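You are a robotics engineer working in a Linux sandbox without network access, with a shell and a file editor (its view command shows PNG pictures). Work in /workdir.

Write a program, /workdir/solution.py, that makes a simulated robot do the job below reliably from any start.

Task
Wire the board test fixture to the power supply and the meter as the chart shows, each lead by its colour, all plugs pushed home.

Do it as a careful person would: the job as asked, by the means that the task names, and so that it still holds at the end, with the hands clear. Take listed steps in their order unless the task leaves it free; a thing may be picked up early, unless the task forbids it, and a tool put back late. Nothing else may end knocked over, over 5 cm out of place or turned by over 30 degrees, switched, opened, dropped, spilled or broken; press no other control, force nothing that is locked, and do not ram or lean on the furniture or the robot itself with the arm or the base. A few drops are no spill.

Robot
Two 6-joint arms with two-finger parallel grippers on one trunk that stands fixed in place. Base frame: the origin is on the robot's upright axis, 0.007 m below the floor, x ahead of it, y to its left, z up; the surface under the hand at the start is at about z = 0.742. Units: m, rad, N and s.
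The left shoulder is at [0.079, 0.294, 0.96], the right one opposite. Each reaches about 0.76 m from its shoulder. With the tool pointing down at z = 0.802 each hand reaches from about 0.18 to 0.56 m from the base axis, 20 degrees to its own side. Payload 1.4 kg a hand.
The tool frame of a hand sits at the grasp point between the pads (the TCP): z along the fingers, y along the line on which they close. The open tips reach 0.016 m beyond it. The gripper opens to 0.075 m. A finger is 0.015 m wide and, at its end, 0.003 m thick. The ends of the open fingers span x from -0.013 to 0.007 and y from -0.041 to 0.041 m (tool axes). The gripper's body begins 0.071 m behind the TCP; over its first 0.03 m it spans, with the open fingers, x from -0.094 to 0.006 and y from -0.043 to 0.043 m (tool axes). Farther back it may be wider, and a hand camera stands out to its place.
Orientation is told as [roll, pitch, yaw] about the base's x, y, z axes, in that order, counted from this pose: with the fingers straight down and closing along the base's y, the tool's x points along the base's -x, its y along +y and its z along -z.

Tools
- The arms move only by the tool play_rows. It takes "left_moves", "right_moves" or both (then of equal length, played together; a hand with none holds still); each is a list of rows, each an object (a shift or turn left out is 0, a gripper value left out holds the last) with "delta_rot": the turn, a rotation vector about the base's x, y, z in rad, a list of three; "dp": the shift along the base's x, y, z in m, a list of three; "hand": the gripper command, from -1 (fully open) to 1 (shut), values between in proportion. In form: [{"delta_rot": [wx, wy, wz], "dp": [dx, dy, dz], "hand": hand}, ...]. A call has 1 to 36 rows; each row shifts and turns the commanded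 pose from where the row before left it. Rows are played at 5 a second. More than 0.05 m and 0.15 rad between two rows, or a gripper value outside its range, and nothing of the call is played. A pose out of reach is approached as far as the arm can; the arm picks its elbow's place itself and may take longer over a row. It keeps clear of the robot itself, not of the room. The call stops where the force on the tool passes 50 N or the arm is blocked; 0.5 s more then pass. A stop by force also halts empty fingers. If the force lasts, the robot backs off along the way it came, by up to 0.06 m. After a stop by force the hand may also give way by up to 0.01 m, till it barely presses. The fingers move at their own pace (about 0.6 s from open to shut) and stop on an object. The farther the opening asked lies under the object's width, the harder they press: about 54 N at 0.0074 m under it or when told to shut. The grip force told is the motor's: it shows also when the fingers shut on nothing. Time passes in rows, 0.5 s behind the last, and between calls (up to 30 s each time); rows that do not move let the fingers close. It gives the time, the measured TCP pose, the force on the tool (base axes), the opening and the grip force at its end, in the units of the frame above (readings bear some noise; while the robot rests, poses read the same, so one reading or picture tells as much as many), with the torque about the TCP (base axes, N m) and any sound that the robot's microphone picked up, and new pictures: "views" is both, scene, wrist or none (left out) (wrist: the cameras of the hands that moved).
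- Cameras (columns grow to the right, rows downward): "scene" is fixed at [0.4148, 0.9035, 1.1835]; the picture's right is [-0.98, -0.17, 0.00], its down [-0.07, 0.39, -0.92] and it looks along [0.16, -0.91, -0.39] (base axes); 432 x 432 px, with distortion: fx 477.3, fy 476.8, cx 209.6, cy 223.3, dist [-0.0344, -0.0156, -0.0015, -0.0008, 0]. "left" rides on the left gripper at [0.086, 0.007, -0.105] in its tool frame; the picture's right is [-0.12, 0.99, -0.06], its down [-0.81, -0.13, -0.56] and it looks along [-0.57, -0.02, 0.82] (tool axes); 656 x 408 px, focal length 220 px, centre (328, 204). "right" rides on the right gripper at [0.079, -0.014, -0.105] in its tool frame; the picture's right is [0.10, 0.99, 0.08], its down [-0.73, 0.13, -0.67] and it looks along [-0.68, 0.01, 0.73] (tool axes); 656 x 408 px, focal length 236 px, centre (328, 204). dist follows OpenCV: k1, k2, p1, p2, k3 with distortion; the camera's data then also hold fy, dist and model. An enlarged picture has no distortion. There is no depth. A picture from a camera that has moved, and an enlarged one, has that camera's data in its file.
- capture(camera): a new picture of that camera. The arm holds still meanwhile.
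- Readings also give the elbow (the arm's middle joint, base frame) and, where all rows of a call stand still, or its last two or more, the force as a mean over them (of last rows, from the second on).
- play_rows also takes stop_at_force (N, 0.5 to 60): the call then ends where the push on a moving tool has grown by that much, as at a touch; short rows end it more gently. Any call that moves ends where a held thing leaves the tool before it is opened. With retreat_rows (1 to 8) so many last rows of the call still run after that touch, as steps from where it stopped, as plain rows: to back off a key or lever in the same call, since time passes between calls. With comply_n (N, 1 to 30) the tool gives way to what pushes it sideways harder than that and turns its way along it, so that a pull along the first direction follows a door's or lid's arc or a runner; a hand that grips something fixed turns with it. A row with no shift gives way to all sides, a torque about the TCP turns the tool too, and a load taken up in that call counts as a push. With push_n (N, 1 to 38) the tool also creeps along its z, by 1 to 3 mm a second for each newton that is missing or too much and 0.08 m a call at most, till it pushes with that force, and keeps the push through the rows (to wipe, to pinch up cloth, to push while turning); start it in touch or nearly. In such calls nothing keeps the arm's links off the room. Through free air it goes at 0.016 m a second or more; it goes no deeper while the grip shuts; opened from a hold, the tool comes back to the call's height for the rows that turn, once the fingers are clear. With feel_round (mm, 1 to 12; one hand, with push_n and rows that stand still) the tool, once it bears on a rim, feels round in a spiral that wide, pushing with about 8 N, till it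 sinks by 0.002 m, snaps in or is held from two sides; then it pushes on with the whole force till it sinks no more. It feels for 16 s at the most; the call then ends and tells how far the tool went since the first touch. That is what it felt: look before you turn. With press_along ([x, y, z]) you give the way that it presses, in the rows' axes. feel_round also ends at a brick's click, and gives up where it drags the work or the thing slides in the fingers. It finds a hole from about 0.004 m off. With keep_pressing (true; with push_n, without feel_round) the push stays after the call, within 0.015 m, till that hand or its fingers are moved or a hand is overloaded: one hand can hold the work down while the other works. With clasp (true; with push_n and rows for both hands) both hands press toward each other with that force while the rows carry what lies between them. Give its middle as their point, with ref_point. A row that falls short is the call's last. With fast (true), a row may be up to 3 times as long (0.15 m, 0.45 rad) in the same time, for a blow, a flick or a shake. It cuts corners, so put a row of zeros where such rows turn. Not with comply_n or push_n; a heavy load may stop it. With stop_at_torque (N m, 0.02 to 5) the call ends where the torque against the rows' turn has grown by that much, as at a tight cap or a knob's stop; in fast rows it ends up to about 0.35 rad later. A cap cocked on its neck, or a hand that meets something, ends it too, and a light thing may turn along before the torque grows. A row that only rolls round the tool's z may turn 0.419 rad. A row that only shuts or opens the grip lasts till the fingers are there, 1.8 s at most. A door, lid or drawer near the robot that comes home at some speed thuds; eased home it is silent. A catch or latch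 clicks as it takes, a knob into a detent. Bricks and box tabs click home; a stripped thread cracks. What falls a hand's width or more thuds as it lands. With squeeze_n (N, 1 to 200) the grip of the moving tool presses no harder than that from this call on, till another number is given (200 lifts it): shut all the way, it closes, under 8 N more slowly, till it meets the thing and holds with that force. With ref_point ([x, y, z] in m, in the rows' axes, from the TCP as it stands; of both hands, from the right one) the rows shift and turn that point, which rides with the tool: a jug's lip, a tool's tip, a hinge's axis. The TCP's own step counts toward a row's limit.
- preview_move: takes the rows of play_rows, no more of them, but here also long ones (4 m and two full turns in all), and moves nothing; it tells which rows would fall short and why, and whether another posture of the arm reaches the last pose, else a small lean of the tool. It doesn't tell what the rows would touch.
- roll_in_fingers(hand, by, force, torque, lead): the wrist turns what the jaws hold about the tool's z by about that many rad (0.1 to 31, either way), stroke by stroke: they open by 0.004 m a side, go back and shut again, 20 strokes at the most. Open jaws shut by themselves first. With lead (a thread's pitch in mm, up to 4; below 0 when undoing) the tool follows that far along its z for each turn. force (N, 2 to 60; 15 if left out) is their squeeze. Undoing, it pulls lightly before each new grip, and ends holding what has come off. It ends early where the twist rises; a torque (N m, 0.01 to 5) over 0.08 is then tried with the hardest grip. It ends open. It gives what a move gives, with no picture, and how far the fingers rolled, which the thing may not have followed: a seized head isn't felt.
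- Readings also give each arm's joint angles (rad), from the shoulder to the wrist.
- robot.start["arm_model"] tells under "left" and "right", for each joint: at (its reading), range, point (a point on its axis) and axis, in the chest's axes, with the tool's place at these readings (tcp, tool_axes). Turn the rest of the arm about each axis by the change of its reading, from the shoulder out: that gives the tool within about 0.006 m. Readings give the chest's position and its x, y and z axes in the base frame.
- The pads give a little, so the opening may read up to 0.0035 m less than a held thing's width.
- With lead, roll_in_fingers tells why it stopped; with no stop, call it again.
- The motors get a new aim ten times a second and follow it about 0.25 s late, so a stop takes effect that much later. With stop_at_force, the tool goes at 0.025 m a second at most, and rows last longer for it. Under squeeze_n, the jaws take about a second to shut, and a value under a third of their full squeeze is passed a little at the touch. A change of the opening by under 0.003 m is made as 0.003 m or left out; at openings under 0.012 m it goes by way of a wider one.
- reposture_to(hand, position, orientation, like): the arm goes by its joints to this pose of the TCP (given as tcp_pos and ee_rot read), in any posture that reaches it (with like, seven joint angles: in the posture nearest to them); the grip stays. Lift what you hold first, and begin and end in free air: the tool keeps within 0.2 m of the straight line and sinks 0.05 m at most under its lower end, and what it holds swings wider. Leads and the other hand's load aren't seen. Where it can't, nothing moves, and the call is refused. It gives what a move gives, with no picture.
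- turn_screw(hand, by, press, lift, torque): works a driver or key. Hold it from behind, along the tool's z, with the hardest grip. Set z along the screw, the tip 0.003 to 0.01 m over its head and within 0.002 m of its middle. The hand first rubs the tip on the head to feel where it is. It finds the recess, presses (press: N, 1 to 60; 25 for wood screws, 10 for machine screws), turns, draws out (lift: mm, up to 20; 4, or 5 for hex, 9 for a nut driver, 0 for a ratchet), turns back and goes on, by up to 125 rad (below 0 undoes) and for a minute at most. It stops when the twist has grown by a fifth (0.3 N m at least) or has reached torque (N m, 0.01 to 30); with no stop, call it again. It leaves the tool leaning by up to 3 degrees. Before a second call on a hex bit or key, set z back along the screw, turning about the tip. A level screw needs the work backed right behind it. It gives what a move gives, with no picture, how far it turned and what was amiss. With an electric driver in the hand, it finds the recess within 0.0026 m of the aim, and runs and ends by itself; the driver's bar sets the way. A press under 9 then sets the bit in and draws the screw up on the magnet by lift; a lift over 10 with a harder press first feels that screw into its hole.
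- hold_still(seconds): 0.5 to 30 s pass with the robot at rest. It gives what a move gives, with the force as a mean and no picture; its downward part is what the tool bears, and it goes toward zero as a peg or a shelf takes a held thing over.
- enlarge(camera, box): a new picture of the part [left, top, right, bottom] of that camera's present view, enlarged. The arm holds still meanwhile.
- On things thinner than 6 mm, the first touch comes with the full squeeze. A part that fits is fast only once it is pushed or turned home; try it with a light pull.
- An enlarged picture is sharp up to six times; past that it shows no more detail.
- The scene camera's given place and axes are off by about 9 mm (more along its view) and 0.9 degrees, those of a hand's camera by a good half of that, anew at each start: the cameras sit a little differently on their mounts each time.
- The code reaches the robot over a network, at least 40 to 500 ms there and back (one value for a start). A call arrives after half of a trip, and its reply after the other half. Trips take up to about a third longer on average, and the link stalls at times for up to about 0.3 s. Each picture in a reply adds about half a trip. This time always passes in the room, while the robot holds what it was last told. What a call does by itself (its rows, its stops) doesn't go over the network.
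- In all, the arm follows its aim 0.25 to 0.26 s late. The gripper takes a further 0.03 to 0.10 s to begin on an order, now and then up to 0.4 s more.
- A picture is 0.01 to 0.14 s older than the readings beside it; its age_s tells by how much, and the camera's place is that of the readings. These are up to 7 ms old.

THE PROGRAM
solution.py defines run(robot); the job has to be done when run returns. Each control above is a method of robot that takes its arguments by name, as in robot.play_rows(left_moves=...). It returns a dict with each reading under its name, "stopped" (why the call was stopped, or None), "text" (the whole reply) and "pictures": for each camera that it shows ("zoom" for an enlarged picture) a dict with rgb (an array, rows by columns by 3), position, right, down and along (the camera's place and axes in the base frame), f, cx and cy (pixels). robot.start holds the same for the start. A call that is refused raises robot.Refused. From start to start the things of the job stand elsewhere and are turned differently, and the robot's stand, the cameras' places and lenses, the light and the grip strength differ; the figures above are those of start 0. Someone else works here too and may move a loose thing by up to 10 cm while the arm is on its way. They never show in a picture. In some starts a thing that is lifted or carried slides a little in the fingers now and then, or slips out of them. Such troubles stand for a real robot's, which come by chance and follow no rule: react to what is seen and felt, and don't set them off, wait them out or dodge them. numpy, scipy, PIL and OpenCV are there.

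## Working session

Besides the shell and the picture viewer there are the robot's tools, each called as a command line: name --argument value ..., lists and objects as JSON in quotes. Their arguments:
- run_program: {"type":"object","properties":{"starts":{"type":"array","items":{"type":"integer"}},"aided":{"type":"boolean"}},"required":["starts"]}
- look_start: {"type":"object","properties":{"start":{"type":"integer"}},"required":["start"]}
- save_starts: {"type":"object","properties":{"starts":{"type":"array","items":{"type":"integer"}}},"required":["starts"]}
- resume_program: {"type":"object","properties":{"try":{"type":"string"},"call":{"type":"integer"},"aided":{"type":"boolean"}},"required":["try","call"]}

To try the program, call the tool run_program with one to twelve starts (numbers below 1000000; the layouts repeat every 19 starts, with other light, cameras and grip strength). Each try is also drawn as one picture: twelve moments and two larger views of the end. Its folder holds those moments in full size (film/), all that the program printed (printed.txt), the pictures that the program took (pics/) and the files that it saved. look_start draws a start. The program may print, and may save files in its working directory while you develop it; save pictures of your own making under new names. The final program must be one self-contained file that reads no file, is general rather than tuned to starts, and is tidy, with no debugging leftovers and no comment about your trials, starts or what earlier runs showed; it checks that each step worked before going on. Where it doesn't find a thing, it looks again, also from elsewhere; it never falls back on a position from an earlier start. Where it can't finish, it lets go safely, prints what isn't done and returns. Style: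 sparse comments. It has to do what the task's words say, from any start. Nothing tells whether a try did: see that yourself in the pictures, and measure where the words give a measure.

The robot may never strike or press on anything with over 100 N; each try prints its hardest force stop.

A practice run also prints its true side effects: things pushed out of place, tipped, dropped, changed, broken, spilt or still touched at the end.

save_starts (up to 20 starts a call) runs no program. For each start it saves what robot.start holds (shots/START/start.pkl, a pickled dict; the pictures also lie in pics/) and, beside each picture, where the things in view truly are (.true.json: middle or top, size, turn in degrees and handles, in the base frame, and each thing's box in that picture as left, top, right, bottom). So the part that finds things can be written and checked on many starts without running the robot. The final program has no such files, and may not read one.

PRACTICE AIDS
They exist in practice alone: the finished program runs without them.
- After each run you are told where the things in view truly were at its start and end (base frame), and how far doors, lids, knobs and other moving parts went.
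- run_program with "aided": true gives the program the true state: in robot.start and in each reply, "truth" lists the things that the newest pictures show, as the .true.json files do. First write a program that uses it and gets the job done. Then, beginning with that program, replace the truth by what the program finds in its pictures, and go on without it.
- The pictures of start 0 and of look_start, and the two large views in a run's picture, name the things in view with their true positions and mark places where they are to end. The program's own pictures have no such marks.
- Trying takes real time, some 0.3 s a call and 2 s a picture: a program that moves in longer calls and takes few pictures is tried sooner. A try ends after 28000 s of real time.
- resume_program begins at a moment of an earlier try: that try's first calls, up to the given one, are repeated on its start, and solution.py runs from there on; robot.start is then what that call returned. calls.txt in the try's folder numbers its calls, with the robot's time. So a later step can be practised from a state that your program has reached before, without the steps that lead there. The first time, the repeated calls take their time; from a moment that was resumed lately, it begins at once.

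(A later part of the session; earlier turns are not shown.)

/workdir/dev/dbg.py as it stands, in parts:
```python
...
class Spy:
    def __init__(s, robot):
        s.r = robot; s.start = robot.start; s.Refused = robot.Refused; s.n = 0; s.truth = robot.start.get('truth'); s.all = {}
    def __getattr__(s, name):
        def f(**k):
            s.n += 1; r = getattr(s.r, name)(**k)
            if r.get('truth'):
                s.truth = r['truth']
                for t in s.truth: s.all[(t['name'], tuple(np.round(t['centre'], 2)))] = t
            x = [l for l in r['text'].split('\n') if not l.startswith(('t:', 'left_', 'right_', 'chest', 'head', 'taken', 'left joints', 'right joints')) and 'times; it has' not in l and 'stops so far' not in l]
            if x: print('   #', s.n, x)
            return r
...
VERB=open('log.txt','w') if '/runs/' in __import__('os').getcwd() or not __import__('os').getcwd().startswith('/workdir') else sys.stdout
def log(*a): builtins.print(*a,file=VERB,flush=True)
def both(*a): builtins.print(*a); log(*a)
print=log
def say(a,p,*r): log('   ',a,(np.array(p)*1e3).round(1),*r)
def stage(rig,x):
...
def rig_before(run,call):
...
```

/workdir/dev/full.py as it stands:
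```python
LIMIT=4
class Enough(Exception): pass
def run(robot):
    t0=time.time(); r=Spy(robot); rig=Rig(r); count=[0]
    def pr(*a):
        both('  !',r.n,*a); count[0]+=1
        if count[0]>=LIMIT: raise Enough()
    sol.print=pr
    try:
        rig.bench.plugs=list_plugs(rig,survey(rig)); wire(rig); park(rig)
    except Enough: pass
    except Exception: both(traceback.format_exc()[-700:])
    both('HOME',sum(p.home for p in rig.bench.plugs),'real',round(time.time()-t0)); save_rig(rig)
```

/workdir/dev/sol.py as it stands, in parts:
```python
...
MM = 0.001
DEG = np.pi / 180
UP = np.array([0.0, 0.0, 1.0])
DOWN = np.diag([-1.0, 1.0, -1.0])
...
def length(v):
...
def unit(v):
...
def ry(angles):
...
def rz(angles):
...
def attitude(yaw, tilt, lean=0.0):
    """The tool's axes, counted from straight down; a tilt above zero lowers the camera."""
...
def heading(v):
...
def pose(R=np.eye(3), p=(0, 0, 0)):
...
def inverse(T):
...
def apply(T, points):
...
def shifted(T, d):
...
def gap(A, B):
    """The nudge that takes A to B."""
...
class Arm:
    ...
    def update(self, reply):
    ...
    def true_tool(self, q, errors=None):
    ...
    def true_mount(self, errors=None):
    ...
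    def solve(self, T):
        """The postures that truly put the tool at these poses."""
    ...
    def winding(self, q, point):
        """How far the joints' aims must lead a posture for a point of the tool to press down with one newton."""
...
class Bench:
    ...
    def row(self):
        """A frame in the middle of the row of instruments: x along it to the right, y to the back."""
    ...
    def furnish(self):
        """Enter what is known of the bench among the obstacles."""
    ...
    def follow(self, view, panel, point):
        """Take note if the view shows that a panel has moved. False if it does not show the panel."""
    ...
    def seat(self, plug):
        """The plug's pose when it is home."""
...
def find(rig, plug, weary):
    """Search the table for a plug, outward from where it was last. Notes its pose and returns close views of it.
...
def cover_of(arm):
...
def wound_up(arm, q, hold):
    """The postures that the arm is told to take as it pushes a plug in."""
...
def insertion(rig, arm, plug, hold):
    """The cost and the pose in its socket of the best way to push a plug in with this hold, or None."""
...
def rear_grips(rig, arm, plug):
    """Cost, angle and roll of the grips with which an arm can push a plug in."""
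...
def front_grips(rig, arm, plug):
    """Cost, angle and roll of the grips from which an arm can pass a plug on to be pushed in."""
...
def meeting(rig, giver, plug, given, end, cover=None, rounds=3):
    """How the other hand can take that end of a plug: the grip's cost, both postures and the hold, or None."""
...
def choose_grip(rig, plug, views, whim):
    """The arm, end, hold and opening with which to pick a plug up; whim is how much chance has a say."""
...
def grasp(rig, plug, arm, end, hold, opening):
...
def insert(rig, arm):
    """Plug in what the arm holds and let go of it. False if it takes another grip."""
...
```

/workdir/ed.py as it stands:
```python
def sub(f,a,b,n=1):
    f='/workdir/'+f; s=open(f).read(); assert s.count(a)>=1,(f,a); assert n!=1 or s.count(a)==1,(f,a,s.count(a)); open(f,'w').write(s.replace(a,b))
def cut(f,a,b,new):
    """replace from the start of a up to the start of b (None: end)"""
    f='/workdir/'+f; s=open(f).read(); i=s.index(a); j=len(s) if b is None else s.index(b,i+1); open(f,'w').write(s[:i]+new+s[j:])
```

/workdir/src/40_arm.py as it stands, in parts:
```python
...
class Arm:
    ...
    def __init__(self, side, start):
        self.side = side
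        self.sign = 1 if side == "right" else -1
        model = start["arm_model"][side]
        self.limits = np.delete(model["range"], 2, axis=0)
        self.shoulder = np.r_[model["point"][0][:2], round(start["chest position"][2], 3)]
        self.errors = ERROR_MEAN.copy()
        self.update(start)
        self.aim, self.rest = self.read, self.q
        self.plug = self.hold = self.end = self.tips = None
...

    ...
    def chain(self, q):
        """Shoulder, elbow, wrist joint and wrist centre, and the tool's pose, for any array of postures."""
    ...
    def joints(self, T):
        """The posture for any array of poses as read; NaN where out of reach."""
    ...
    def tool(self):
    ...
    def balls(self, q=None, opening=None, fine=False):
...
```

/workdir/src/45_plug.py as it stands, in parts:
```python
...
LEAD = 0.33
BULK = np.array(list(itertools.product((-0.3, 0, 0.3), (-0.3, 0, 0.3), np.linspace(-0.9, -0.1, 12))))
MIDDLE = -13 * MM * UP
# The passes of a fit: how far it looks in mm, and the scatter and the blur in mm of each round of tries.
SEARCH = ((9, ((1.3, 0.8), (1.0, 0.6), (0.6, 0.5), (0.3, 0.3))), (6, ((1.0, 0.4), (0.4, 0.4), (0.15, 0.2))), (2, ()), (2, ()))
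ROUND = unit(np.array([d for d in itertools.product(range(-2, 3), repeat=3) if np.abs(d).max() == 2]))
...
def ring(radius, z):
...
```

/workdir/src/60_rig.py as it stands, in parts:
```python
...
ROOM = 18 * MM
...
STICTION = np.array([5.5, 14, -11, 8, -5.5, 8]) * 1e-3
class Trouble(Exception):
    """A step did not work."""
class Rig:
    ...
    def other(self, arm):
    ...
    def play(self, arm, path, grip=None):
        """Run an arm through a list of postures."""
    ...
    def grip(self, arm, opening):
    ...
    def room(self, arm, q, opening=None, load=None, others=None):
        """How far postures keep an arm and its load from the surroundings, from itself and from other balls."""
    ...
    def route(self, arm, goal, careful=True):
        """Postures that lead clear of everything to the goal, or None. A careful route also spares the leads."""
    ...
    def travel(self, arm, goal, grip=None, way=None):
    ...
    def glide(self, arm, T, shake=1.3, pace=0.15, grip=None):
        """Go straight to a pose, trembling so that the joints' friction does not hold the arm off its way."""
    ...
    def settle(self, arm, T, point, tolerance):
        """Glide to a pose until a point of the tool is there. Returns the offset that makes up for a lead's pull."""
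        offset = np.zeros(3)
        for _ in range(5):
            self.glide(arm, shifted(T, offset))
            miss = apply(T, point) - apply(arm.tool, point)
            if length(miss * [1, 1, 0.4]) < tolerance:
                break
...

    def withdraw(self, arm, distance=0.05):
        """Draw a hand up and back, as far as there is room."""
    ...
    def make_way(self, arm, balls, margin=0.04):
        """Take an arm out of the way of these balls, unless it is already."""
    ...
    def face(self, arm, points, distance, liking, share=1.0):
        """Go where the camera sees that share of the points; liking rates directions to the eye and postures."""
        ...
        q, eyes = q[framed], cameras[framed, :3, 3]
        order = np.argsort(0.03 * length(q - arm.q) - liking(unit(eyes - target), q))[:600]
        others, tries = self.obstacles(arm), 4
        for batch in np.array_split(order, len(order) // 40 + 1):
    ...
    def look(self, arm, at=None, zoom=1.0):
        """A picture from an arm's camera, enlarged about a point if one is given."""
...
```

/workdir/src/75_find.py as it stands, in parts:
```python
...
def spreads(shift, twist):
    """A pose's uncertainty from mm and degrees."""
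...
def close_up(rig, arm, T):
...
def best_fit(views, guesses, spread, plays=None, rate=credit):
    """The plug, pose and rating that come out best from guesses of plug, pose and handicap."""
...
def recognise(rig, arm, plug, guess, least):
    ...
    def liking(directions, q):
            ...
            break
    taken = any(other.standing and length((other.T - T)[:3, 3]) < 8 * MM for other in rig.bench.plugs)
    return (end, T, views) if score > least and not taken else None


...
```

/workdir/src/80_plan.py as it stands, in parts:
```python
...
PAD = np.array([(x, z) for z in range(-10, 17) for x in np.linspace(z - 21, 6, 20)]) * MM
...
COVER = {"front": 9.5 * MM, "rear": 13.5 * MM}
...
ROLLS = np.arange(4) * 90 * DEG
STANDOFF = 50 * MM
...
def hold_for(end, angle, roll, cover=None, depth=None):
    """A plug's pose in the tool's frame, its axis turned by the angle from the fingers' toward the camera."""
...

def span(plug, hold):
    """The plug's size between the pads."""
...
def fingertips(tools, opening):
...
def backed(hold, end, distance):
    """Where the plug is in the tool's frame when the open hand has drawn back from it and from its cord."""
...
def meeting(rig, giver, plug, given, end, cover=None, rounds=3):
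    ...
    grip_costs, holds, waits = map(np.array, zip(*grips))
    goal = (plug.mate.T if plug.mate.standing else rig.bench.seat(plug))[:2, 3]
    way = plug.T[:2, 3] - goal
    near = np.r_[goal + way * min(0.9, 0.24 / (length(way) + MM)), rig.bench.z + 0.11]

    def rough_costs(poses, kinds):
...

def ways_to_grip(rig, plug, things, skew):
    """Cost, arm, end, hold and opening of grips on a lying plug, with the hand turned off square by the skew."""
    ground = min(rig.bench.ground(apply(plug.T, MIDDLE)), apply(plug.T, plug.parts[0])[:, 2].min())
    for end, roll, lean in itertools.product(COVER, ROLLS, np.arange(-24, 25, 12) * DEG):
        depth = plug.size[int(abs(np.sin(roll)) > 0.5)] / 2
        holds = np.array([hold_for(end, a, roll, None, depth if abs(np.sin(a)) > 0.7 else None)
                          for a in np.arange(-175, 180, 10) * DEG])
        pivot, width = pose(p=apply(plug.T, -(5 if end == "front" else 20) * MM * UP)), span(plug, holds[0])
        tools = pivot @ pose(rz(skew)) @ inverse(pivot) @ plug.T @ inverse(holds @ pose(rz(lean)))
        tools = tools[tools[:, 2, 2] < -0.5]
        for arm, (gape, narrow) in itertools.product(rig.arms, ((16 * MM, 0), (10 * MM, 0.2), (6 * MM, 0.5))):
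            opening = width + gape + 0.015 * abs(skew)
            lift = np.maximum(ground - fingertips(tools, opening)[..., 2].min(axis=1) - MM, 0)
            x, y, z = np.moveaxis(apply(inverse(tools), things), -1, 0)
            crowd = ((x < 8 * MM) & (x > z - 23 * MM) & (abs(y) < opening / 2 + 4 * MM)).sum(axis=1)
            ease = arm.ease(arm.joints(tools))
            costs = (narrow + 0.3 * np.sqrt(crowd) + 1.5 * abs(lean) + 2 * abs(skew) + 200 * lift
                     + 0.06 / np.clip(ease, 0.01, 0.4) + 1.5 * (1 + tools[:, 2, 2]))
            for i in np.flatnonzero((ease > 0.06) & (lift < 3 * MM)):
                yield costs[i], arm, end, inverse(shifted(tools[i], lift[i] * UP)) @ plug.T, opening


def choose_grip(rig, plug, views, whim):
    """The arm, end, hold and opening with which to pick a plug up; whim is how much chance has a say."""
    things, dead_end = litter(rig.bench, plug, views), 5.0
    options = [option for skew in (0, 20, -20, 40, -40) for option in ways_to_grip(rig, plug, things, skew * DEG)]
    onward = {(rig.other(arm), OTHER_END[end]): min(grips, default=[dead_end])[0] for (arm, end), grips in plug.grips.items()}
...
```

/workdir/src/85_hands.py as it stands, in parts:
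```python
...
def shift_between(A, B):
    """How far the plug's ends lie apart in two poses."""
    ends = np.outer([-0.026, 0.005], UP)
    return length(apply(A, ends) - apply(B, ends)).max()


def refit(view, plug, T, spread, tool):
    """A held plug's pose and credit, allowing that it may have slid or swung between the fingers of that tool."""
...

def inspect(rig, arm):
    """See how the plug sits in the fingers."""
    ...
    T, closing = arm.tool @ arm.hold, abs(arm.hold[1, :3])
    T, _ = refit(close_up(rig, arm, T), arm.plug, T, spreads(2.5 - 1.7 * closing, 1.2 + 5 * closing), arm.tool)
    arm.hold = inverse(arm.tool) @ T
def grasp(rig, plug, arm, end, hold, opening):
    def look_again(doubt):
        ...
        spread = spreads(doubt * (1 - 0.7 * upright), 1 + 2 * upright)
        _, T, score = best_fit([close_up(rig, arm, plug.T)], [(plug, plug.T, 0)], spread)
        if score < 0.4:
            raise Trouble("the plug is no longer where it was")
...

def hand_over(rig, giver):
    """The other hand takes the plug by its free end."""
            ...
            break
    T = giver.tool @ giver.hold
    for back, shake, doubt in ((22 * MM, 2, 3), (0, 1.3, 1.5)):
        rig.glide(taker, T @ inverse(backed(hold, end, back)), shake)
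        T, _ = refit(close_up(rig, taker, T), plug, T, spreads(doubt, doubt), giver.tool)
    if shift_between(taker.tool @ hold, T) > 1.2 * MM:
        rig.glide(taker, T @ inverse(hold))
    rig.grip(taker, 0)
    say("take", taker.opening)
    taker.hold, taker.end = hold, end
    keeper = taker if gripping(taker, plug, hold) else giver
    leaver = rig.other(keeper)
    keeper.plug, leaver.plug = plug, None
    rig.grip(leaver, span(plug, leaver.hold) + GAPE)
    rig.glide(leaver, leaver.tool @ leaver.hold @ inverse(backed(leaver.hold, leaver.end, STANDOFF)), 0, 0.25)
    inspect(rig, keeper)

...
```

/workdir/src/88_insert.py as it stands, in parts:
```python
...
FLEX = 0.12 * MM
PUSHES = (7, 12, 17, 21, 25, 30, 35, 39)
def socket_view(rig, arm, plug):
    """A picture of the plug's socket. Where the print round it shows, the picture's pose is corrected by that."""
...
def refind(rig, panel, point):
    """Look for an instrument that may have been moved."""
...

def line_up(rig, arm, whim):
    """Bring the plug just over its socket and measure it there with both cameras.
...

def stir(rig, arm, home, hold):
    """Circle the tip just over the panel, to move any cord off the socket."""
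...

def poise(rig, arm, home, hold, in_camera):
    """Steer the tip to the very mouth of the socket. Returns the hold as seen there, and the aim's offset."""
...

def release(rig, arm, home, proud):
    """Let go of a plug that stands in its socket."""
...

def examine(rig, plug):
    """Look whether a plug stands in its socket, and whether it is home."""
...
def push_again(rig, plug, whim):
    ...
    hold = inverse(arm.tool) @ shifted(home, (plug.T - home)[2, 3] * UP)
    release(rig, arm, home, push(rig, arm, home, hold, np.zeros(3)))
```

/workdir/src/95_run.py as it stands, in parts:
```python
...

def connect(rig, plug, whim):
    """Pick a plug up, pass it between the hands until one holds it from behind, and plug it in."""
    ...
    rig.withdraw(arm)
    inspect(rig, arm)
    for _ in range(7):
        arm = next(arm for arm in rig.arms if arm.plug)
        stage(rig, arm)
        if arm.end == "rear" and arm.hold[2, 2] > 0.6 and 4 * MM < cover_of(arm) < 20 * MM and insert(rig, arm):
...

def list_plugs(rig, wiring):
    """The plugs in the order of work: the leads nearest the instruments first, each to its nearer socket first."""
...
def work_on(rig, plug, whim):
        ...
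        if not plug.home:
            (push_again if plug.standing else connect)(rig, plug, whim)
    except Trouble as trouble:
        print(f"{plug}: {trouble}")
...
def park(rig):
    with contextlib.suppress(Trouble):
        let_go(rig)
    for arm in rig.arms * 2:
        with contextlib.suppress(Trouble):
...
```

View /workdir/v/a.png

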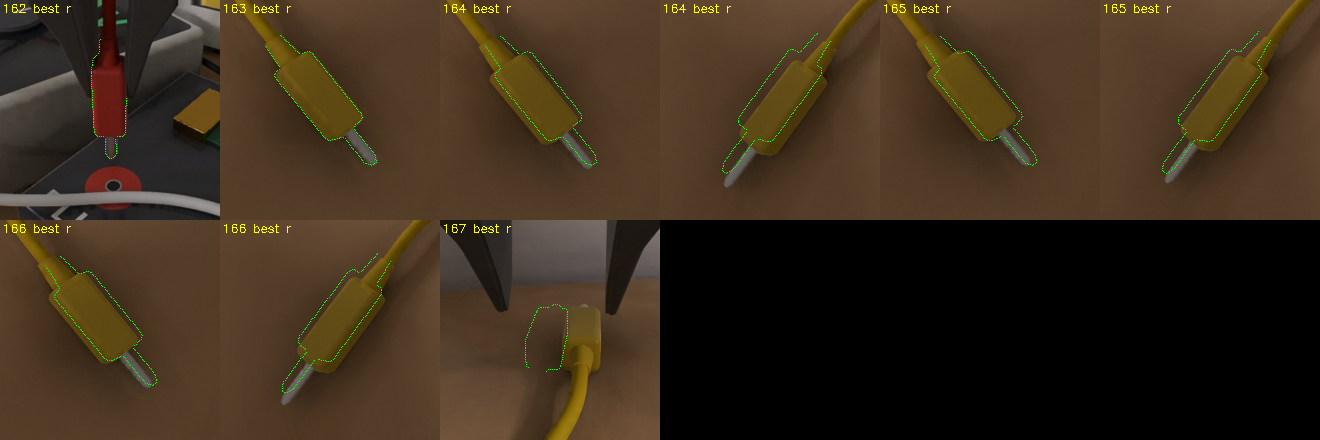

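```bash
cd /workdir && cp -r src src_old2 && cat > /tmp/p.py <<'E'
from ed import *
# arm limits, stretched views
sub('src/40_arm.py','''axis=0)
        self.shoulder''','''axis=0)
        self.limits[0, 1] = 1.17  # farther in, the upper arm meets the trunk
        self.shoulder''')
sub('src/60_rig.py','''        order = np.argsort(0.03 * length(q - arm.q) - liking(unit(eyes - target), q))[:600]
''','''        stretch = np.maximum(arm.chain(q)[0][:, 2, 0] - 0.5, 0)
        order = np.argsort(0.03 * length(q - arm.q) + 20 * stretch - liking(unit(eyes - target), q))[:600]
''')
# level plugs rest on the ground
sub('src/75_find.py','''    taken = any(other.standing''','''    rise = apply(T, end.parts[0])[:, 2].min() - rig.bench.ground(apply(T, MIDDLE))
    if abs(T[2, :2]).max() > np.cos(7 * DEG) and abs(rise) < 0.013:
        T = shifted(T, first * (np.clip(rise, -MM, MM) - rise) / first[2])
    taken = any(other.standing''')
# grips
cut('src/80_plan.py','def span(plug, hold)','def span(plug, hold)','') if 0 else None
sub('src/80_plan.py','''def span(plug, hold):''','''def contact(plug, hold):
    """The area of a pad that lies on the plug's body, in square mm."""
    x, y, z = np.moveaxis(apply(inverse(hold), np.insert(PAD, 1, 0, axis=1)), -1, 0)
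    breadth = plug.size[:2].sum() - span(plug, hold)
    on = (np.hypot(x, y) < breadth / 2 - MM) & (z < -MM) & (z > MM - plug.size[2])
    return on @ (27 - PAD[:, 1] / MM) / 20


def span(plug, hold):''')
cut('src/80_plan.py','def ways_to_grip','def choose_grip','''def ways_to_grip(rig, plug, things, skew):
    """Cost, arm, end, hold and opening of grips on a lying plug, with the hand turned off square by the skew."""
    ground = min(rig.bench.ground(apply(plug.T, MIDDLE)), apply(plug.T, plug.parts[0])[:, 2].min())
    for end, roll, lean in itertools.product(COVER, ROLLS, np.arange(-24, 25, 12) * DEG):
        depth = plug.size[int(abs(np.sin(roll)) > 0.5)] / 2
        holds = np.array([hold_for(end, a, roll, None, depth if abs(np.sin(a)) > 0.7 else None)
                          for a in np.arange(-175, 180, 10) * DEG])
        pivot, width = pose(p=apply(plug.T, -(5 if end == "front" else 20) * MM * UP)), span(plug, holds[0])
        tools = pivot @ pose(rz(skew)) @ inverse(pivot) @ plug.T @ inverse(holds @ pose(rz(lean)))
        holds, tools = holds[tools[:, 2, 2] < -0.5], tools[tools[:, 2, 2] < -0.5]
        slight = np.array([max(1 - contact(plug, hold) / (12 * (depth / MM - 1)), 0) for hold in holds])
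        for arm, (gape, narrow) in itertools.product(rig.arms, ((16 * MM, 0), (10 * MM, 0.2), (6 * MM, 0.5))):
            opening = width + gape + 0.015 * abs(skew)
            lift = np.maximum(ground - fingertips(tools, opening)[..., 2].min(axis=1) - MM, 0)
            x, y, z = np.moveaxis(apply(inverse(tools), things), -1, 0)
            crowd = ((x < 8 * MM) & (x > z - 23 * MM) & (abs(y) < opening / 2 + 4 * MM)).sum(axis=1)
            ease = arm.ease(arm.joints(tools))
            costs = (narrow + 0.3 * np.sqrt(crowd) + 1.5 * abs(lean) + 5 * abs(skew) + 200 * lift + 5 * slight ** 2
                     + 0.06 / np.clip(ease, 0.01, 0.4) + 1.5 * (1 + tools[:, 2, 2]))
            for i in np.flatnonzero((ease > 0.06) & (lift < 3 * MM) & (slight < 0.6)):
                yield costs[i], arm, end, inverse(shifted(tools[i], lift[i] * UP)) @ plug.T, opening


''')
sub('src/80_plan.py','(0, 20, -20, 40, -40)','(0, 10, -10, 22, -22)')
# refit
cut('src/85_hands.py','def refit','def inspect','''def refit(view, plug, T, spread, tool, trust=0.0):
    """A held plug's pose, allowing that it may have slid or swung between the fingers of that tool.

    One picture tells its distance poorly, so that may change only as much as it moves across the picture, plus the trust.
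    """
    slides = [pose(p=slide * MM * UP) for slide in (0, -6, 6)]
    _, best, score = best_fit([view], [(plug, T @ slide, 0.04 * bool(i)) for i, slide in enumerate(slides)], spread)
    if score < 0.5:
        pivot = tool @ pose(p=0.01 * UP)
        guesses = [(plug, pivot @ pose(ry(swing)) @ inverse(pivot) @ T, 0.15 * abs(swing)) for swing in np.arange(-60, 61, 15) * DEG]
        guesses += [(plug, shifted(T, aside), 0.05) for aside in ring(3 * spread[:3].min(), 0)[::6] @ view.T[:3, :3].T]
        _, moved, _ = best_fit([view], guesses, 1.5 * spread)
        _, moved, better = best_fit([view], [(plug, moved @ slide, 0) for slide in slides], spread)
        if better > max(score + 0.15, 0.5) + 0.15 * length(gap(T, moved)[3:]):
            best, score = moved, better
    ray, moves = unit(T[:3, 3] - view.eye), apply(best, ENDS) - apply(T, ENDS)
    farther, limit = (moves @ ray).mean(), 0.7 * length(np.cross(moves, ray)).mean() + trust
    return shifted(best, ray * (np.clip(farther, -limit, limit) - farther)) if score > 0.3 else T


''')
sub('src/85_hands.py','''    ends = np.outer([-0.026, 0.005], UP)
    return length(apply(A, ends) - apply(B, ends)).max()''','''    return length(apply(A, ENDS) - apply(B, ENDS)).max()''')
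sub('src/45_plug.py','MIDDLE = -13 * MM * UP\n','MIDDLE = -13 * MM * UP\nENDS = np.outer([-26 * MM, 5 * MM], UP)\n')
sub('src/85_hands.py','    T, _ = refit(close_up(rig, arm, T)','    T = refit(close_up(rig, arm, T)')
sub('src/85_hands.py','''        _, T, score = best_fit([close_up(rig, arm, plug.T)], [(plug, plug.T, 0)], spread)
        if score < 0.4:''','''        views = [close_up(rig, arm, plug.T)]
        _, T, score = best_fit(views, [(plug, plug.T, 0)], spread)
        if score < 0.6:
            guesses = [(plug, shifted(plug.T, aside), 0.08) for aside in ring(3 * doubt * MM, 0)[::4]]
            _, T, score = best_fit(views, guesses + [(plug, T, 0)], spread)
        if score < 0.4:''')
cut('src/85_hands.py','''    T = giver.tool @ giver.hold
    for back''','    taker.hold, taker.end = hold, end','''    T = giver.tool @ giver.hold
    with contextlib.suppress(Trouble):
        for back, shake, doubt in ((22 * MM, 2, 3), (0, 1.3, 1.5)):
            rig.glide(taker, T @ inverse(backed(hold, end, back)), shake)
            T = refit(close_up(rig, taker, T), plug, T, spreads(doubt, doubt), giver.tool, 0.2 * doubt * MM)
        if shift_between(taker.tool @ hold, T) > 1.2 * MM:
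            rig.glide(taker, T @ inverse(hold))
        if shift_between(taker.tool @ hold, T) < 5 * MM:
            rig.grip(taker, 0)
    say("take", taker.opening)
''')
sub('src/85_hands.py','''    rig.glide(leaver, leaver.tool @ leaver.hold @ inverse(backed(leaver.hold, leaver.end, STANDOFF)), 0, 0.25)
''','''    with contextlib.suppress(Trouble):
        rig.glide(leaver, leaver.tool @ leaver.hold @ inverse(backed(leaver.hold, leaver.end, STANDOFF)), 0, 0.25)
''')
sub('src/85_hands.py','''def hand_over(''','''def hoist(rig, arm):
    """Lift a lead that is plugged in at its other end clear of the table, so that it can't catch on a corner."""
    plug, count, draw = arm.plug, 3000, rig.random.uniform
    anchor, here = plug.mate.T[:3, 3], (arm.tool @ arm.hold)[:3, 3]
    best = unit(UP - 0.6 * rig.bench.row()[:3, 1] + 0.4 * unit(here - anchor))
    ways = unit(best + rig.random.normal(0, 0.25, (count, 3)))
    R = attitude(heading(anchor - arm.shoulder) + draw(-2.4, 2.4, count), draw(-1.2, 1.4, count), draw(-1.2, 1.2, count))
    q = arm.joints(pose(R @ arm.hold[:3, :3], anchor + ways * (LEAD - 0.025)) @ inverse(arm.hold))
    q = q[np.argsort(0.15 * length(q - arm.q) - 3 * ways @ best)]
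    q = q[arm.ease(q) > 0.12][:60]
    for goal in q[rig.room(arm, q) > ROOM + 5 * MM][:1] if len(q) else ():
        rig.make_way(rig.other(arm), arm.balls(goal))
        rig.travel(arm, goal)


def hand_over(''')
sub('src/80_plan.py','''    goal = (plug.mate.T if plug.mate.standing else rig.bench.seat(plug))[:2, 3]
    way = plug.T[:2, 3] - goal
    near = np.r_[goal + way * min(0.9, 0.24 / (length(way) + MM)), rig.bench.z + 0.11]
''','''    goal = rig.bench.seat(plug)[:2, 3]
    way = (plug.mate.T[:2, 3] - 0.15 * rig.bench.row()[:2, 1] if plug.mate.standing else plug.T[:2, 3]) - goal
    near = np.r_[goal + way * min(0.9, 0.24 / (length(way) + MM)), rig.bench.z + 0.11 + 0.07 * plug.mate.standing]
''')
sub('src/95_run.py','''    inspect(rig, arm)
    for _ in range(7):''','''    inspect(rig, arm)
    if plug.mate.standing:
        hoist(rig, arm)
    for _ in range(7):''')
E
PYTHONPATH=. python3 /tmp/p.py; ./build.sh
```

```text
(no output)
```

```bash
cd /workdir && cat > /tmp/p.py <<'E'
from ed import *
cut('src/88_insert.py','def line_up','def stir','''def triangulate(rig, arm, home, whim):
    """Measure a plug over its socket with both cameras. Returns its pose, or None if neither shows the socket."""
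    def liking(directions, q):
        alike = (directions @ unit(eyes - home[:3, 3]).T).max(axis=1)
        return rig.random.normal(0, whim, len(q)) - np.maximum(alike - 0.4, 0) - abs(directions[:, 2] - 0.6)

    plug, helper = arm.plug, rig.other(arm)
    points = home[:3, 3] + np.vstack([np.outer(np.linspace(5 * MM, plug.metal + 0.014, 12), UP), ring(0.02, 8 * MM)[::3]])
    own = socket_view(rig, arm, plug)
    tool, eyes = own.T @ inverse(arm.true_mount()), [own.eye]
    guess, ray = tool @ arm.hold, unit(home[:3, 3] - own.eye)
    guesses = [(plug, shifted(guess, ray * farther), 4 * abs(farther)) for farther in np.arange(-10, 11, 5) * MM]
    found, proof = guess if own.anchored else None, 0.25
    while len(eyes) < 4 and proof < 0.45 and rig.face(helper, points, (0.2, 0.45), liking, 0.85):
        view = socket_view(rig, helper, plug)
        eyes.append(view.eye)
        if view.anchored:
            T = best_fit([view, own], guesses, spreads(1.5, 2.5), [0.2 * MM, 0.2 * MM if own.anchored else 3 * MM])[1]
            score = best_fit([view], [(plug, T, 0)], spreads(0.2, 0.3))[2]
            if score > proof:
                found, proof = T, score
    rig.make_way(helper, arm.balls(wound_up(arm, arm.q, arm.hold)).reshape(-1, 4), 0.03)
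    if own.anchored:
        arm.hold = inverse(tool) @ found
    return found


def line_up(rig, arm, whim):
    """Bring the plug just over its socket. Returns its pose when home and now, or None if it needs another grip."""
    plug, panel = arm.plug, rig.bench.panels[arm.plug.socket[0]]
    for _ in range(4):
        way, planned, place = insertion(rig, arm, plug, arm.hold), arm.hold, panel.place
        if way is None:
            return None
        home, socket = way[1], panel.sockets[plug.socket[1]]
        q = arm.solve(shifted(home, np.outer([0.1, 0.085, 0.07, 0.055, 0.04], UP)) @ inverse(arm.hold))
        above = next((q for q in q if arm.ease(q) > 0.06 and rig.room(arm, q) > 0.012), q[-1])
        rig.make_way(rig.other(arm), arm.balls(np.array([above, q[-1]])).reshape(-1, 4))
        rig.travel(arm, above)
        inspect(rig, arm)
        if not rig.bench.follow(rig.look(arm, home[:3, 3], 2.2), panel, socket):
            refind(rig, panel, socket)
        elif shift_between(planned, arm.hold) < 4 * MM and panel.place is place:
            rig.glide(arm, shifted(home, (plug.metal + 8 * MM) * UP) @ inverse(arm.hold), 2, 0.25)
            T = triangulate(rig, arm, home, whim)
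            if T is not None:
                return home, T
    raise Trouble("could not line the plug up")


''')
cut('src/88_insert.py','def poise','def release','''def poise(rig, arm, home, hold):
    """Steer the tip to the very mouth of the socket. Returns the hold as seen there, and the aim's offset."""
    plug = arm.plug
    hover = shifted(home, (plug.metal + 2 * MM) * UP)
    rig.glide(arm, hover @ inverse(hold))
    view = socket_view(rig, arm, plug)
    if view.anchored:
        guess = view.T @ inverse(arm.true_mount()) @ arm.hold
        _, T, score = best_fit([view], [(plug, guess, 0)], spreads(0.4, 0.6))
        hold = inverse(arm.tool) @ (T if score > 0.25 else guess)
    return hold, rig.settle(arm, hover @ inverse(hold), apply(hold, plug.metal * UP), 0.4 * MM)


def push(rig, arm, home, hold, offset):
    """Push the plug down, harder and harder until it snaps in. Returns how far from home it then seems to be."""
    plug, tip = arm.plug, apply(hold, arm.plug.metal * UP)

    def depth():
        return apply(inverse(home) @ arm.tool, tip)[2]

    def astray():
        return length(apply(inverse(home) @ arm.tool, tip)[:2])

    def press(depths, forces):
        """The joints' aims are wound up so that the force goes straight down."""
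        q = arm.solve(shifted(home, offset + np.outer(plug.metal - depths, UP)) @ inverse(hold)) + np.zeros((len(forces), 1))
        if not np.isfinite(q).all():
            raise Trouble(f"out of the {arm.side} arm's reach")
        shake = np.r_[(-1) ** np.arange(len(q) - 1), 0]
        rig.play(arm, q + np.outer(forces, arm.winding(q[0], tip)) + np.outer(shake, STICTION))

    say("hover", apply(inverse(home) @ arm.tool, tip), offset)
    if astray() > 1.5 * MM:
        return plug.metal
    plug.standing, reached, force = True, depth(), 3
    try:
        press(np.maximum(np.array([-1, 0, 1, 1, 1, 1]) * MM, reached), [0, 0, 1, 2, 3, 3])
        for force in PUSHES:
            press(min(depth() + MM, plug.metal + FLEX * force), [force - 2] + [force] * 4)
            say(force, apply(inverse(home) @ arm.tool, tip), arm.force)
            reached = min(depth() - FLEX * force, plug.metal - 0.1 * MM)
            barred = force > (15 if plug.kind == "banana" else 24) and reached < 1.5 * MM
            if "snap" in rig.heard or barred or astray() > (1.5 + 0.27 * force) * MM:
                break
    except Trouble:
        force = 0 if rig.reply["stopped"] else max(force - 5, 0)
    snapped = "snap" in rig.heard
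    press(np.linspace(depth(), reached, 6), force * np.linspace(0.9, 0, 6) ** 2)
    if snapped or "snap" in rig.heard:
        return 0.0
    hold = hold @ inverse(arm.hold)
    inspect(rig, arm)
    tip = apply(hold @ arm.hold, plug.metal * UP)
    say("after", apply(inverse(home) @ arm.tool, tip))
    return plug.metal if astray() > 4 * MM else max(plug.metal - depth(), 0.1 * MM)


''')
cut('src/88_insert.py','def release','def examine','''def drive_home(rig, arm, home, hold, offset):
    """Push a plug in and let go of it if it stands in its socket. Else lift it off again and return False."""
    plug = arm.plug
    proud = push(rig, arm, home, hold, offset)
    plug.standing = proud < 0.45 * plug.metal
    if plug.standing:
        plug.T, plug.home, arm.plug = shifted(home, proud * UP), proud == 0, None
        rig.grip(arm, span(plug, arm.hold) + 0.012)
        rig.withdraw(arm, 0.09)
        rig.bench.furnish()
    else:
        rig.glide(arm, shifted(home, (plug.metal + 0.01) * UP) @ inverse(hold), 0, 0.06)
    return plug.standing


def insert(rig, arm):
    """Plug in what the arm holds and let go of it. False if it takes another grip."""
    for attempt in range(4):
        lined = arm.end == "rear" and arm.hold[2, 2] > 0.6 and 4 * MM < cover_of(arm) < 20 * MM and line_up(rig, arm, 0.1 * attempt)
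        if not lined:
            return False
        home, hold = lined[0], inverse(arm.tool) @ lined[1]
        if attempt % 2:
            stir(rig, arm, home, hold)
        home = shifted(home, np.r_[rig.random.normal(0, 0.3 * MM * (attempt > 1), 2), 0])
        if drive_home(rig, arm, home, *poise(rig, arm, home, hold)):
            return True
        if attempt == 1 and arm.plug.mate.standing:
            hoist(rig, arm)
    return False


''')
sub('src/88_insert.py','''    release(rig, arm, home, push(rig, arm, home, hold, np.zeros(3)))''','''    drive_home(rig, arm, home, hold, np.zeros(3))''')
cut('src/95_run.py','def connect','def list_plugs','''def pick_up(rig, plug, whim):
    plug.grips = {(arm, "rear"): rear_grips(rig, arm, plug) for arm in rig.arms}
    if not any(plug.grips.values()):
        raise Trouble("its socket is out of reach")
    views = find(rig, plug, whim > 0)
    reach = length((rig.bench.seat(plug) - plug.mate.T)[:3, 3] + 0.1 * UP)
    plug.tether = LEAD if plug.mate.standing else max(LEAD, reach + 0.02)
    plug.grips.update({(arm, "front"): front_grips(rig, arm, plug) for arm in rig.arms})
    arm, *grip = choose_grip(rig, plug, views, whim)
    grasp(rig, plug, arm, *grip)
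    rig.withdraw(arm)
    inspect(rig, arm)
    if plug.mate.standing:
        with contextlib.suppress(Trouble):
            hoist(rig, arm)


def plug_in(rig):
    """Pass the held plug between the hands until one has it from behind, and plug it in."""
    for _ in range(7):
        arm = next((arm for arm in rig.arms if arm.plug), None)
        arm and stage(rig, arm)
        if arm is None or insert(rig, arm):
            return
        hand_over(rig, arm)
    raise Trouble("the plug did not go in")


''')
sub('src/95_run.py','''            (push_again if plug.standing else connect)(rig, plug, whim)
''','''            (push_again if plug.standing else pick_up)(rig, plug, whim)
            plug_in(rig)
''')
sub('src/60_rig.py','''        for _ in range(5):
            self.glide(arm, shifted(T, offset))
            miss = apply(T, point) - apply(arm.tool, point)
            if length(miss * [1, 1, 0.4]) < tolerance:''','''        for ease in np.linspace(1, 2.2, 8):
            self.glide(arm, shifted(T, offset))
            miss = apply(T, point) - apply(arm.tool, point)
            if length(miss * [1, 1, 0.4]) < ease * tolerance:''')
sub('dev/dbg.py','''            s.n += 1; r = getattr(s.r, name)(**k)
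''','''            t0 = time.time(); c0 = time.process_time(); s.n += 1; r = getattr(s.r, name)(**k)
            st = [f.name for f in traceback.extract_stack()[:-1] if f.name not in ('run', 'wire', 'work_on', 'call', 'play', 'look', '<module>', 'main', 'plug_in', 'pick_up', 'insert')][-3:]
            lag = ''
            if name == 'play_rows':
                fr = sys._getframe(2).f_locals
                if 'aims' in fr:
                    a = fr['arm']; R = Rotation.from_euler('xyz', r[a.side + '_ee_rot']).as_matrix() @ DOWN
                    lag = f"{a.side[0]}{'*' if a.plug else ''} {len(fr['rows'])} " + str(np.int32(np.nan_to_num(a.joints(fr['aims'][fr['first'] + len(fr['rows'])]) - a.joints(pose(R, r[a.side + '_tcp_pos']))) * 1e3))
            TIMES.write(f"{s.n} {name} cpu {c0 - s.c:.1f} real {time.time() - t0:.1f} sim {r.get('t', s.t) - s.t:.1f} {'>'.join(st)} {lag}\\n"); TIMES.flush(); s.t = r.get('t', s.t); s.c = time.process_time()
''')
sub('dev/dbg.py',"s.all = {}\n","s.all = {}; s.t = robot.start.get('t', 0); s.c = time.process_time()\n")
sub('dev/dbg.py',"def log(*a)","TIMES=open('times.txt' if VERB is not sys.stdout else '/dev/null','w')\ndef log(*a)")
E
PYTHONPATH=. python3 /tmp/p.py; ./exp.sh full.py; cd dev; cat > t32.py <<'E'
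from dbg import *
rig=rig_before('028_start41',310); a=[a for a in rig.arms if a.plug][0]
rig.make_way=lambda *a:0
def tr(arm,g): print(arm.q,g,(arm.true_tool(g)@arm.hold)[:3,3],arm.plug.mate.T[:3,3],rig.route(arm,g))
rig.travel=tr
for x in rig.arms: x.tips=None
t=time.time(); hoist(rig,a); print(time.time()-t)
for n in (188,575):
    rig=rig_before('028_start41',n); a=[a for a in rig.arms if a.plug][0]; rig.make_way=lambda *a:0; rig.travel=tr; hoist(rig,a)
    p=a.plug; t=time.time(); print(len([o for o in ways_to_grip(rig,p,np.zeros((0,3)),0)]),time.time()-t, meeting(rig,a,p,a.hold,'rear',None,9)[:3])
E
python3 t32.py
```

```text
[-0.1035  0.8838  1.2575  0.7598  1.6137  0.1248] [-0.1554  0.0953  1.4155  1.2644  1.2959  0.0576] [0.3934 0.302  1.0514] [0.4948 0.183  0.7892] [array([-0.1554,  0.0953,  1.4155,  1.2644,  1.2959,  0.0576])]
0.010331392288208008
[-0.2588  0.2954  2.2747  0.4916  1.4523  1.5567] [ 0.1993 -0.4621  2.3509  0.6856  1.0827  1.7787] [ 0.3028 -0.1325  0.9926] [ 0.4794 -0.0262  0.77  ] [array([ 0.1993, -0.4621,  2.3509,  0.6856,  1.0827,  1.7787])]
325 0.08118772506713867 (np.float64(0.14378381674072732), array([0.4204, 0.3167, 1.9981, 0.4532, 0.7855, 1.4459]), array([ 0.6392, -0.2451,  2.469 , -0.1364,  1.5453,  1.0441]))
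[0.253  0.4509 1.9848 0.6188 1.8272 1.5401] [ 0.3036 -0.3841  1.9753  1.1376  1.9131  1.3489] [0.3096 0.2448 1.0148] [0.5123 0.2048 0.7892] [array([ 0.3036, -0.3841,  1.9753,  1.1376,  1.9131,  1.3489])]
438 0.0818789005279541 (np.float64(0.9028758224914762), array([ 0.1632,  0.1399,  1.8869,  0.9023,  1.0451, -0.9534]), array([ 0.6161,  0.7553,  1.5411, -0.2724,  0.6924,  1.145 ]))
```

run_program --starts '[42,44]'

```text
start 42: the program ran to its end; ended at 1249 s after 604 calls; force stops 0; side effects: none; picture: runs/032_start42/film.png
truly, at the start (base frame, m): red test lead middle [0.364, 0.465, 0.739]; red plug middle [0.226, 0.433, 0.74], turned 92.0 degrees; red plug middle [0.289, 0.453, 0.739], turned 67.0 degrees; black test lead middle [0.512, 0.34, 0.738]; black plug middle [0.377, 0.39, 0.739], turned 89.0 degrees; black plug middle [0.413, 0.377, 0.739], turned 77.0 degrees; white test lead middle [0.41, -0.276, 0.739]; white plug middle [0.281, -0.284, 0.738], turned 83.0 degrees; white plug middle [0.287, -0.24, 0.738], turned 83.0 degrees; yellow test lead middle [0.544, -0.328, 0.737]; yellow plug middle [0.417, -0.333, 0.739], turned 89.0 degrees; yellow plug middle [0.412, -0.31, 0.739], turned 96.0 degrees; bench meter middle [0.358, -0.146, 0.757], turned -99.0 degrees; board test fixture middle [0.334, 0.027, 0.752], turned -95.0 degrees; bench power supply middle [0.398, 0.208, 0.761], turned -99.0 degrees; wiring chart middle [0.642, 0.02, 0.871], turned -83.0 degrees
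truly, at the end (base frame, m): red test lead middle [0.329, 0.192, 0.806]; red plug middle [0.359, 0.256, 0.796], turned -17.0 degrees; red plug middle [0.31, 0.091, 0.776], turned -36.0 degrees; black test lead middle [0.296, 0.147, 0.792]; black plug middle [0.307, 0.05, 0.776], turned 134.0 degrees; black plug middle [0.352, 0.215, 0.796], turned -15.0 degrees; white test lead middle [0.338, 0.108, 0.79]; white plug middle [0.345, 0.176, 0.798], turned 172.0 degrees; white plug middle [0.303, 0.01, 0.78], turned 176.0 degrees; yellow test lead middle [0.29, -0.101, 0.787]; yellow plug middle [0.314, -0.116, 0.788], turned 161.0 degrees; yellow plug middle [0.299, -0.031, 0.776], turned -47.0 degrees; bench meter middle [0.358, -0.146, 0.757], turned -99.0 degrees; board test fixture middle [0.334, 0.027, 0.752], turned -95.0 degrees; bench power supply middle [0.398, 0.208, 0.761], turned -99.0 degrees; wiring chart middle [0.642, 0.02, 0.871], turned -83.0 degrees
@46 t113 w>fCHARGE
@108 t247 w>sUSB
  ! 135 white lead to supply USB: could not find the plug
@135 t294 w>sUSB
@189 t407 y>mVOLTS
@246 t527 y>fPROBE
@301 t637 b>sMINUS
  ! 316 black lead to supply MINUS: the fingers did not close on the plug
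@316 t672 b>sMINUS
@383 t810 b>fMINUS
  ! 394 black lead to fixture MINUS: the plug is no longer where it was
@394 t838 b>fMINUS
@445 t938 r>sPLUS
@506 t1058 r>fPLUS
HOME 8 real 2797

start 44: the program ran to its end; ended at 1212 s after 638 calls; force stops 0; side effects: none; picture: runs/032_start44/film.png
truly, at the start (base frame, m): red test lead middle [0.368, 0.333, 0.729]; red plug middle [0.237, 0.325, 0.732], turned 96.0 degrees; red plug middle [0.239, 0.348, 0.732], turned 88.0 degrees; black test lead middle [0.346, 0.228, 0.729]; black plug middle [0.214, 0.267, 0.732], turned 31.0 degrees; black plug middle [0.246, 0.251, 0.732], turned 60.0 degrees; white test lead middle [0.349, -0.353, 0.731]; white plug middle [0.201, -0.382, 0.731], turned 121.0 degrees; white plug middle [0.266, -0.319, 0.731], turned 118.0 degrees; yellow test lead middle [0.427, -0.406, 0.73]; yellow plug middle [0.277, -0.385, 0.732], turned 29.0 degrees; yellow plug middle [0.373, -0.338, 0.732], turned 71.0 degrees; bench power supply middle [0.379, 0.127, 0.754], turned -91.0 degrees; bench meter middle [0.363, -0.208, 0.75], turned -82.0 degrees; board test fixture middle [0.339, -0.053, 0.745], turned -88.0 degrees; wiring chart middle [0.668, 0.008, 0.866], turned -85.0 degrees
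truly, at the end (base frame, m): red test lead middle [0.366, 0.08, 0.822]; red plug middle [0.308, 0.006, 0.769], turned -27.0 degrees; red plug middle [0.333, 0.169, 0.788], turned -20.0 degrees; black test lead middle [0.299, 0.078, 0.78]; black plug middle [0.332, 0.128, 0.788], turned -113.0 degrees; black plug middle [0.309, -0.034, 0.769], turned 72.0 degrees; white test lead middle [0.301, -0.018, 0.783]; white plug middle [0.331, 0.088, 0.79], turned 177.0 degrees; white plug middle [0.311, -0.075, 0.772], turned 179.0 degrees; yellow test lead middle [0.383, -0.161, 0.792]; yellow plug middle [0.312, -0.115, 0.769], turned -53.0 degrees; yellow plug middle [0.312, -0.191, 0.78], turned -160.0 degrees; bench power supply middle [0.379, 0.127, 0.754], turned -91.0 degrees; bench meter middle [0.363, -0.207, 0.75], turned -83.0 degrees; board test fixture middle [0.339, -0.053, 0.745], turned -88.0 degrees; wiring chart middle [0.668, 0.008, 0.866], turned -85.0 degrees
@48 t111 w>fCHARGE
@120 t256 w>sUSB
@167 t343 y>mVOLTS
@229 t455 y>fPROBE
  ! 242 yellow lead to fixture PROBE: the plug is no longer where it was
@242 t480 y>fPROBE
@296 t581 b>fMINUS
  ! 325 black lead to fixture MINUS: could not find the plug
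@325 t636 b>fMINUS
  ! 363 black lead to fixture MINUS: the fingers did not close on the plug
@363 t713 b>fMINUS
@426 t829 b>sMINUS
@489 t950 r>sPLUS
@555 t1070 r>fPLUS
HOME 8 real 2339
```

View /workdir/runs/032_start42/film.png

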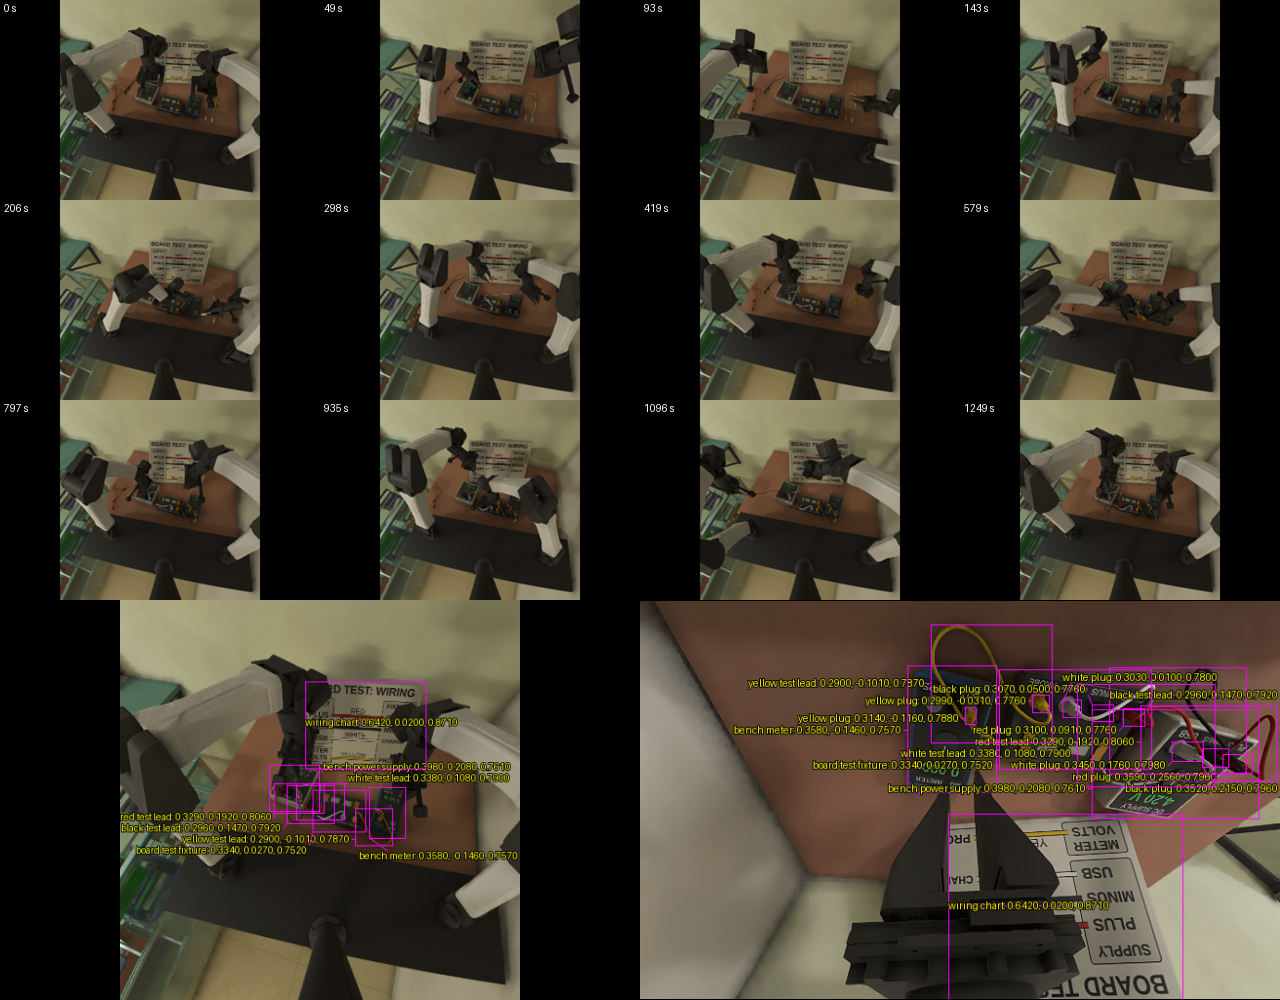

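```bash
cd /workdir && cat > tm.py <<'E'
#!/usr/bin/env python3
import sys,collections,re,numpy as np
D=collections.defaultdict(lambda:np.zeros(4)); K=collections.defaultdict(lambda:np.zeros(4)); lag=[]
for run in sys.argv[1:]:
  for l in open(f'/workdir/runs/{run}/times.txt'):
    p=l.split(); v=np.array([1,float(p[3]),float(p[5]),float(p[7])]); D[p[8] if len(p)>8 else '']+=v; K[p[1]]+=v
for k,v in list(K.items())+sorted(D.items(),key=lambda x:-x[1][1]-x[1][2])[:26]: print(f'{k:45}',np.int32(v/len(sys.argv[1:])))
E
chmod +x tm.py; ./tm.py 032_start42 032_start44; grep -h "\* " runs/032_start4?/times.txt | grep travel | awk '{print $1,$9,$10,$12,$13,$14,$15,$16,$17,$18}' | sed 's/>travel//' | awk 'NR%4==0' | head -30
```

```text
play_rows                                     [ 415  125 2263 1230]
capture                                       [20  0 12  0]
enlarge                                       [186  21 146   0]
_run_code>hand_over>glide                     [ 64   5 350 176]
drive_home>push>press                         [ 45   0 293  79]
poise>settle>glide                            [ 34   0 267  66]
_run_code>hand_over>travel                    [ 26   4 191 100]
_run_code>line_up>travel                      [  8   0 141  41]
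_run_code>line_up>glide                       [  8   1 140  41]
triangulate>face>travel                       [  8   0 113  29]
overlook>face>travel                          [ 29  39  59 116]
_run_code>poise>glide                         [ 8  2 90 25]
_run_code>hand_over>grip                      [25  0 90 37]
_run_code>grasp>travel                        [10 43 39 74]
line_up>make_way>travel                       [ 6  0 73 22]
_run_code>grasp>glide                         [27  0 62 77]
calibrate>face>travel                         [16  2 43 79]
drive_home>withdraw>glide                     [ 8  0 41 23]
find>recognise>close_up                       [23 19 21  0]
_run_code>withdraw>glide                      [ 8  0 36 17]
_run_code>drive_home>grip                     [ 8  0 30 11]
grasp>settle>glide                            [15  0 28 33]
_run_code>hoist>travel                        [ 3  0 26 13]
recognise>face>travel                         [10  5 17 47]
_run_code>grasp>grip                          [ 9  0 20 16]
_run_code>hand_over>close_up                  [26  0 19  0]
hand_over>inspect>close_up                    [26  0 18  0]
let_go>withdraw>glide                         [ 9  0 17 23]
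_run_module_as_main>_run_code>stir            [ 0  0 18  3]
159 _run_code>hoist r* [ 7 -13 6 5 -9 3]
227 _run_code>line_up l* [ 7 -15 -7 11 2 -5]
335 _run_code>hand_over l* [ -3 -15 -17 6 -10 0]
412 _run_code>hoist l* [ 11 -12 -9 12 14 -1]
474 _run_code>hand_over r* [ -5 20 -12 14 -11 -8]
537 _run_code>line_up r* [-6 16 -3 8 8 10] 
87 _run_code>hand_over l* [ -6 -22 5 -2 -15 -14]
149 _run_code>line_up l* [ -6 -18 6 -12 11 -1]
257 _run_code>hand_over r* [ 9 -6 6 -3 -15 15]
408 _run_code>line_up l* [ 4 9 -5 -5 12 12]
471 _run_code>line_up l* [ 0 9 -8 -1 3 -11]
573 _run_code>hoist l* [ 10 -13 -2 1 -9 -3]
```

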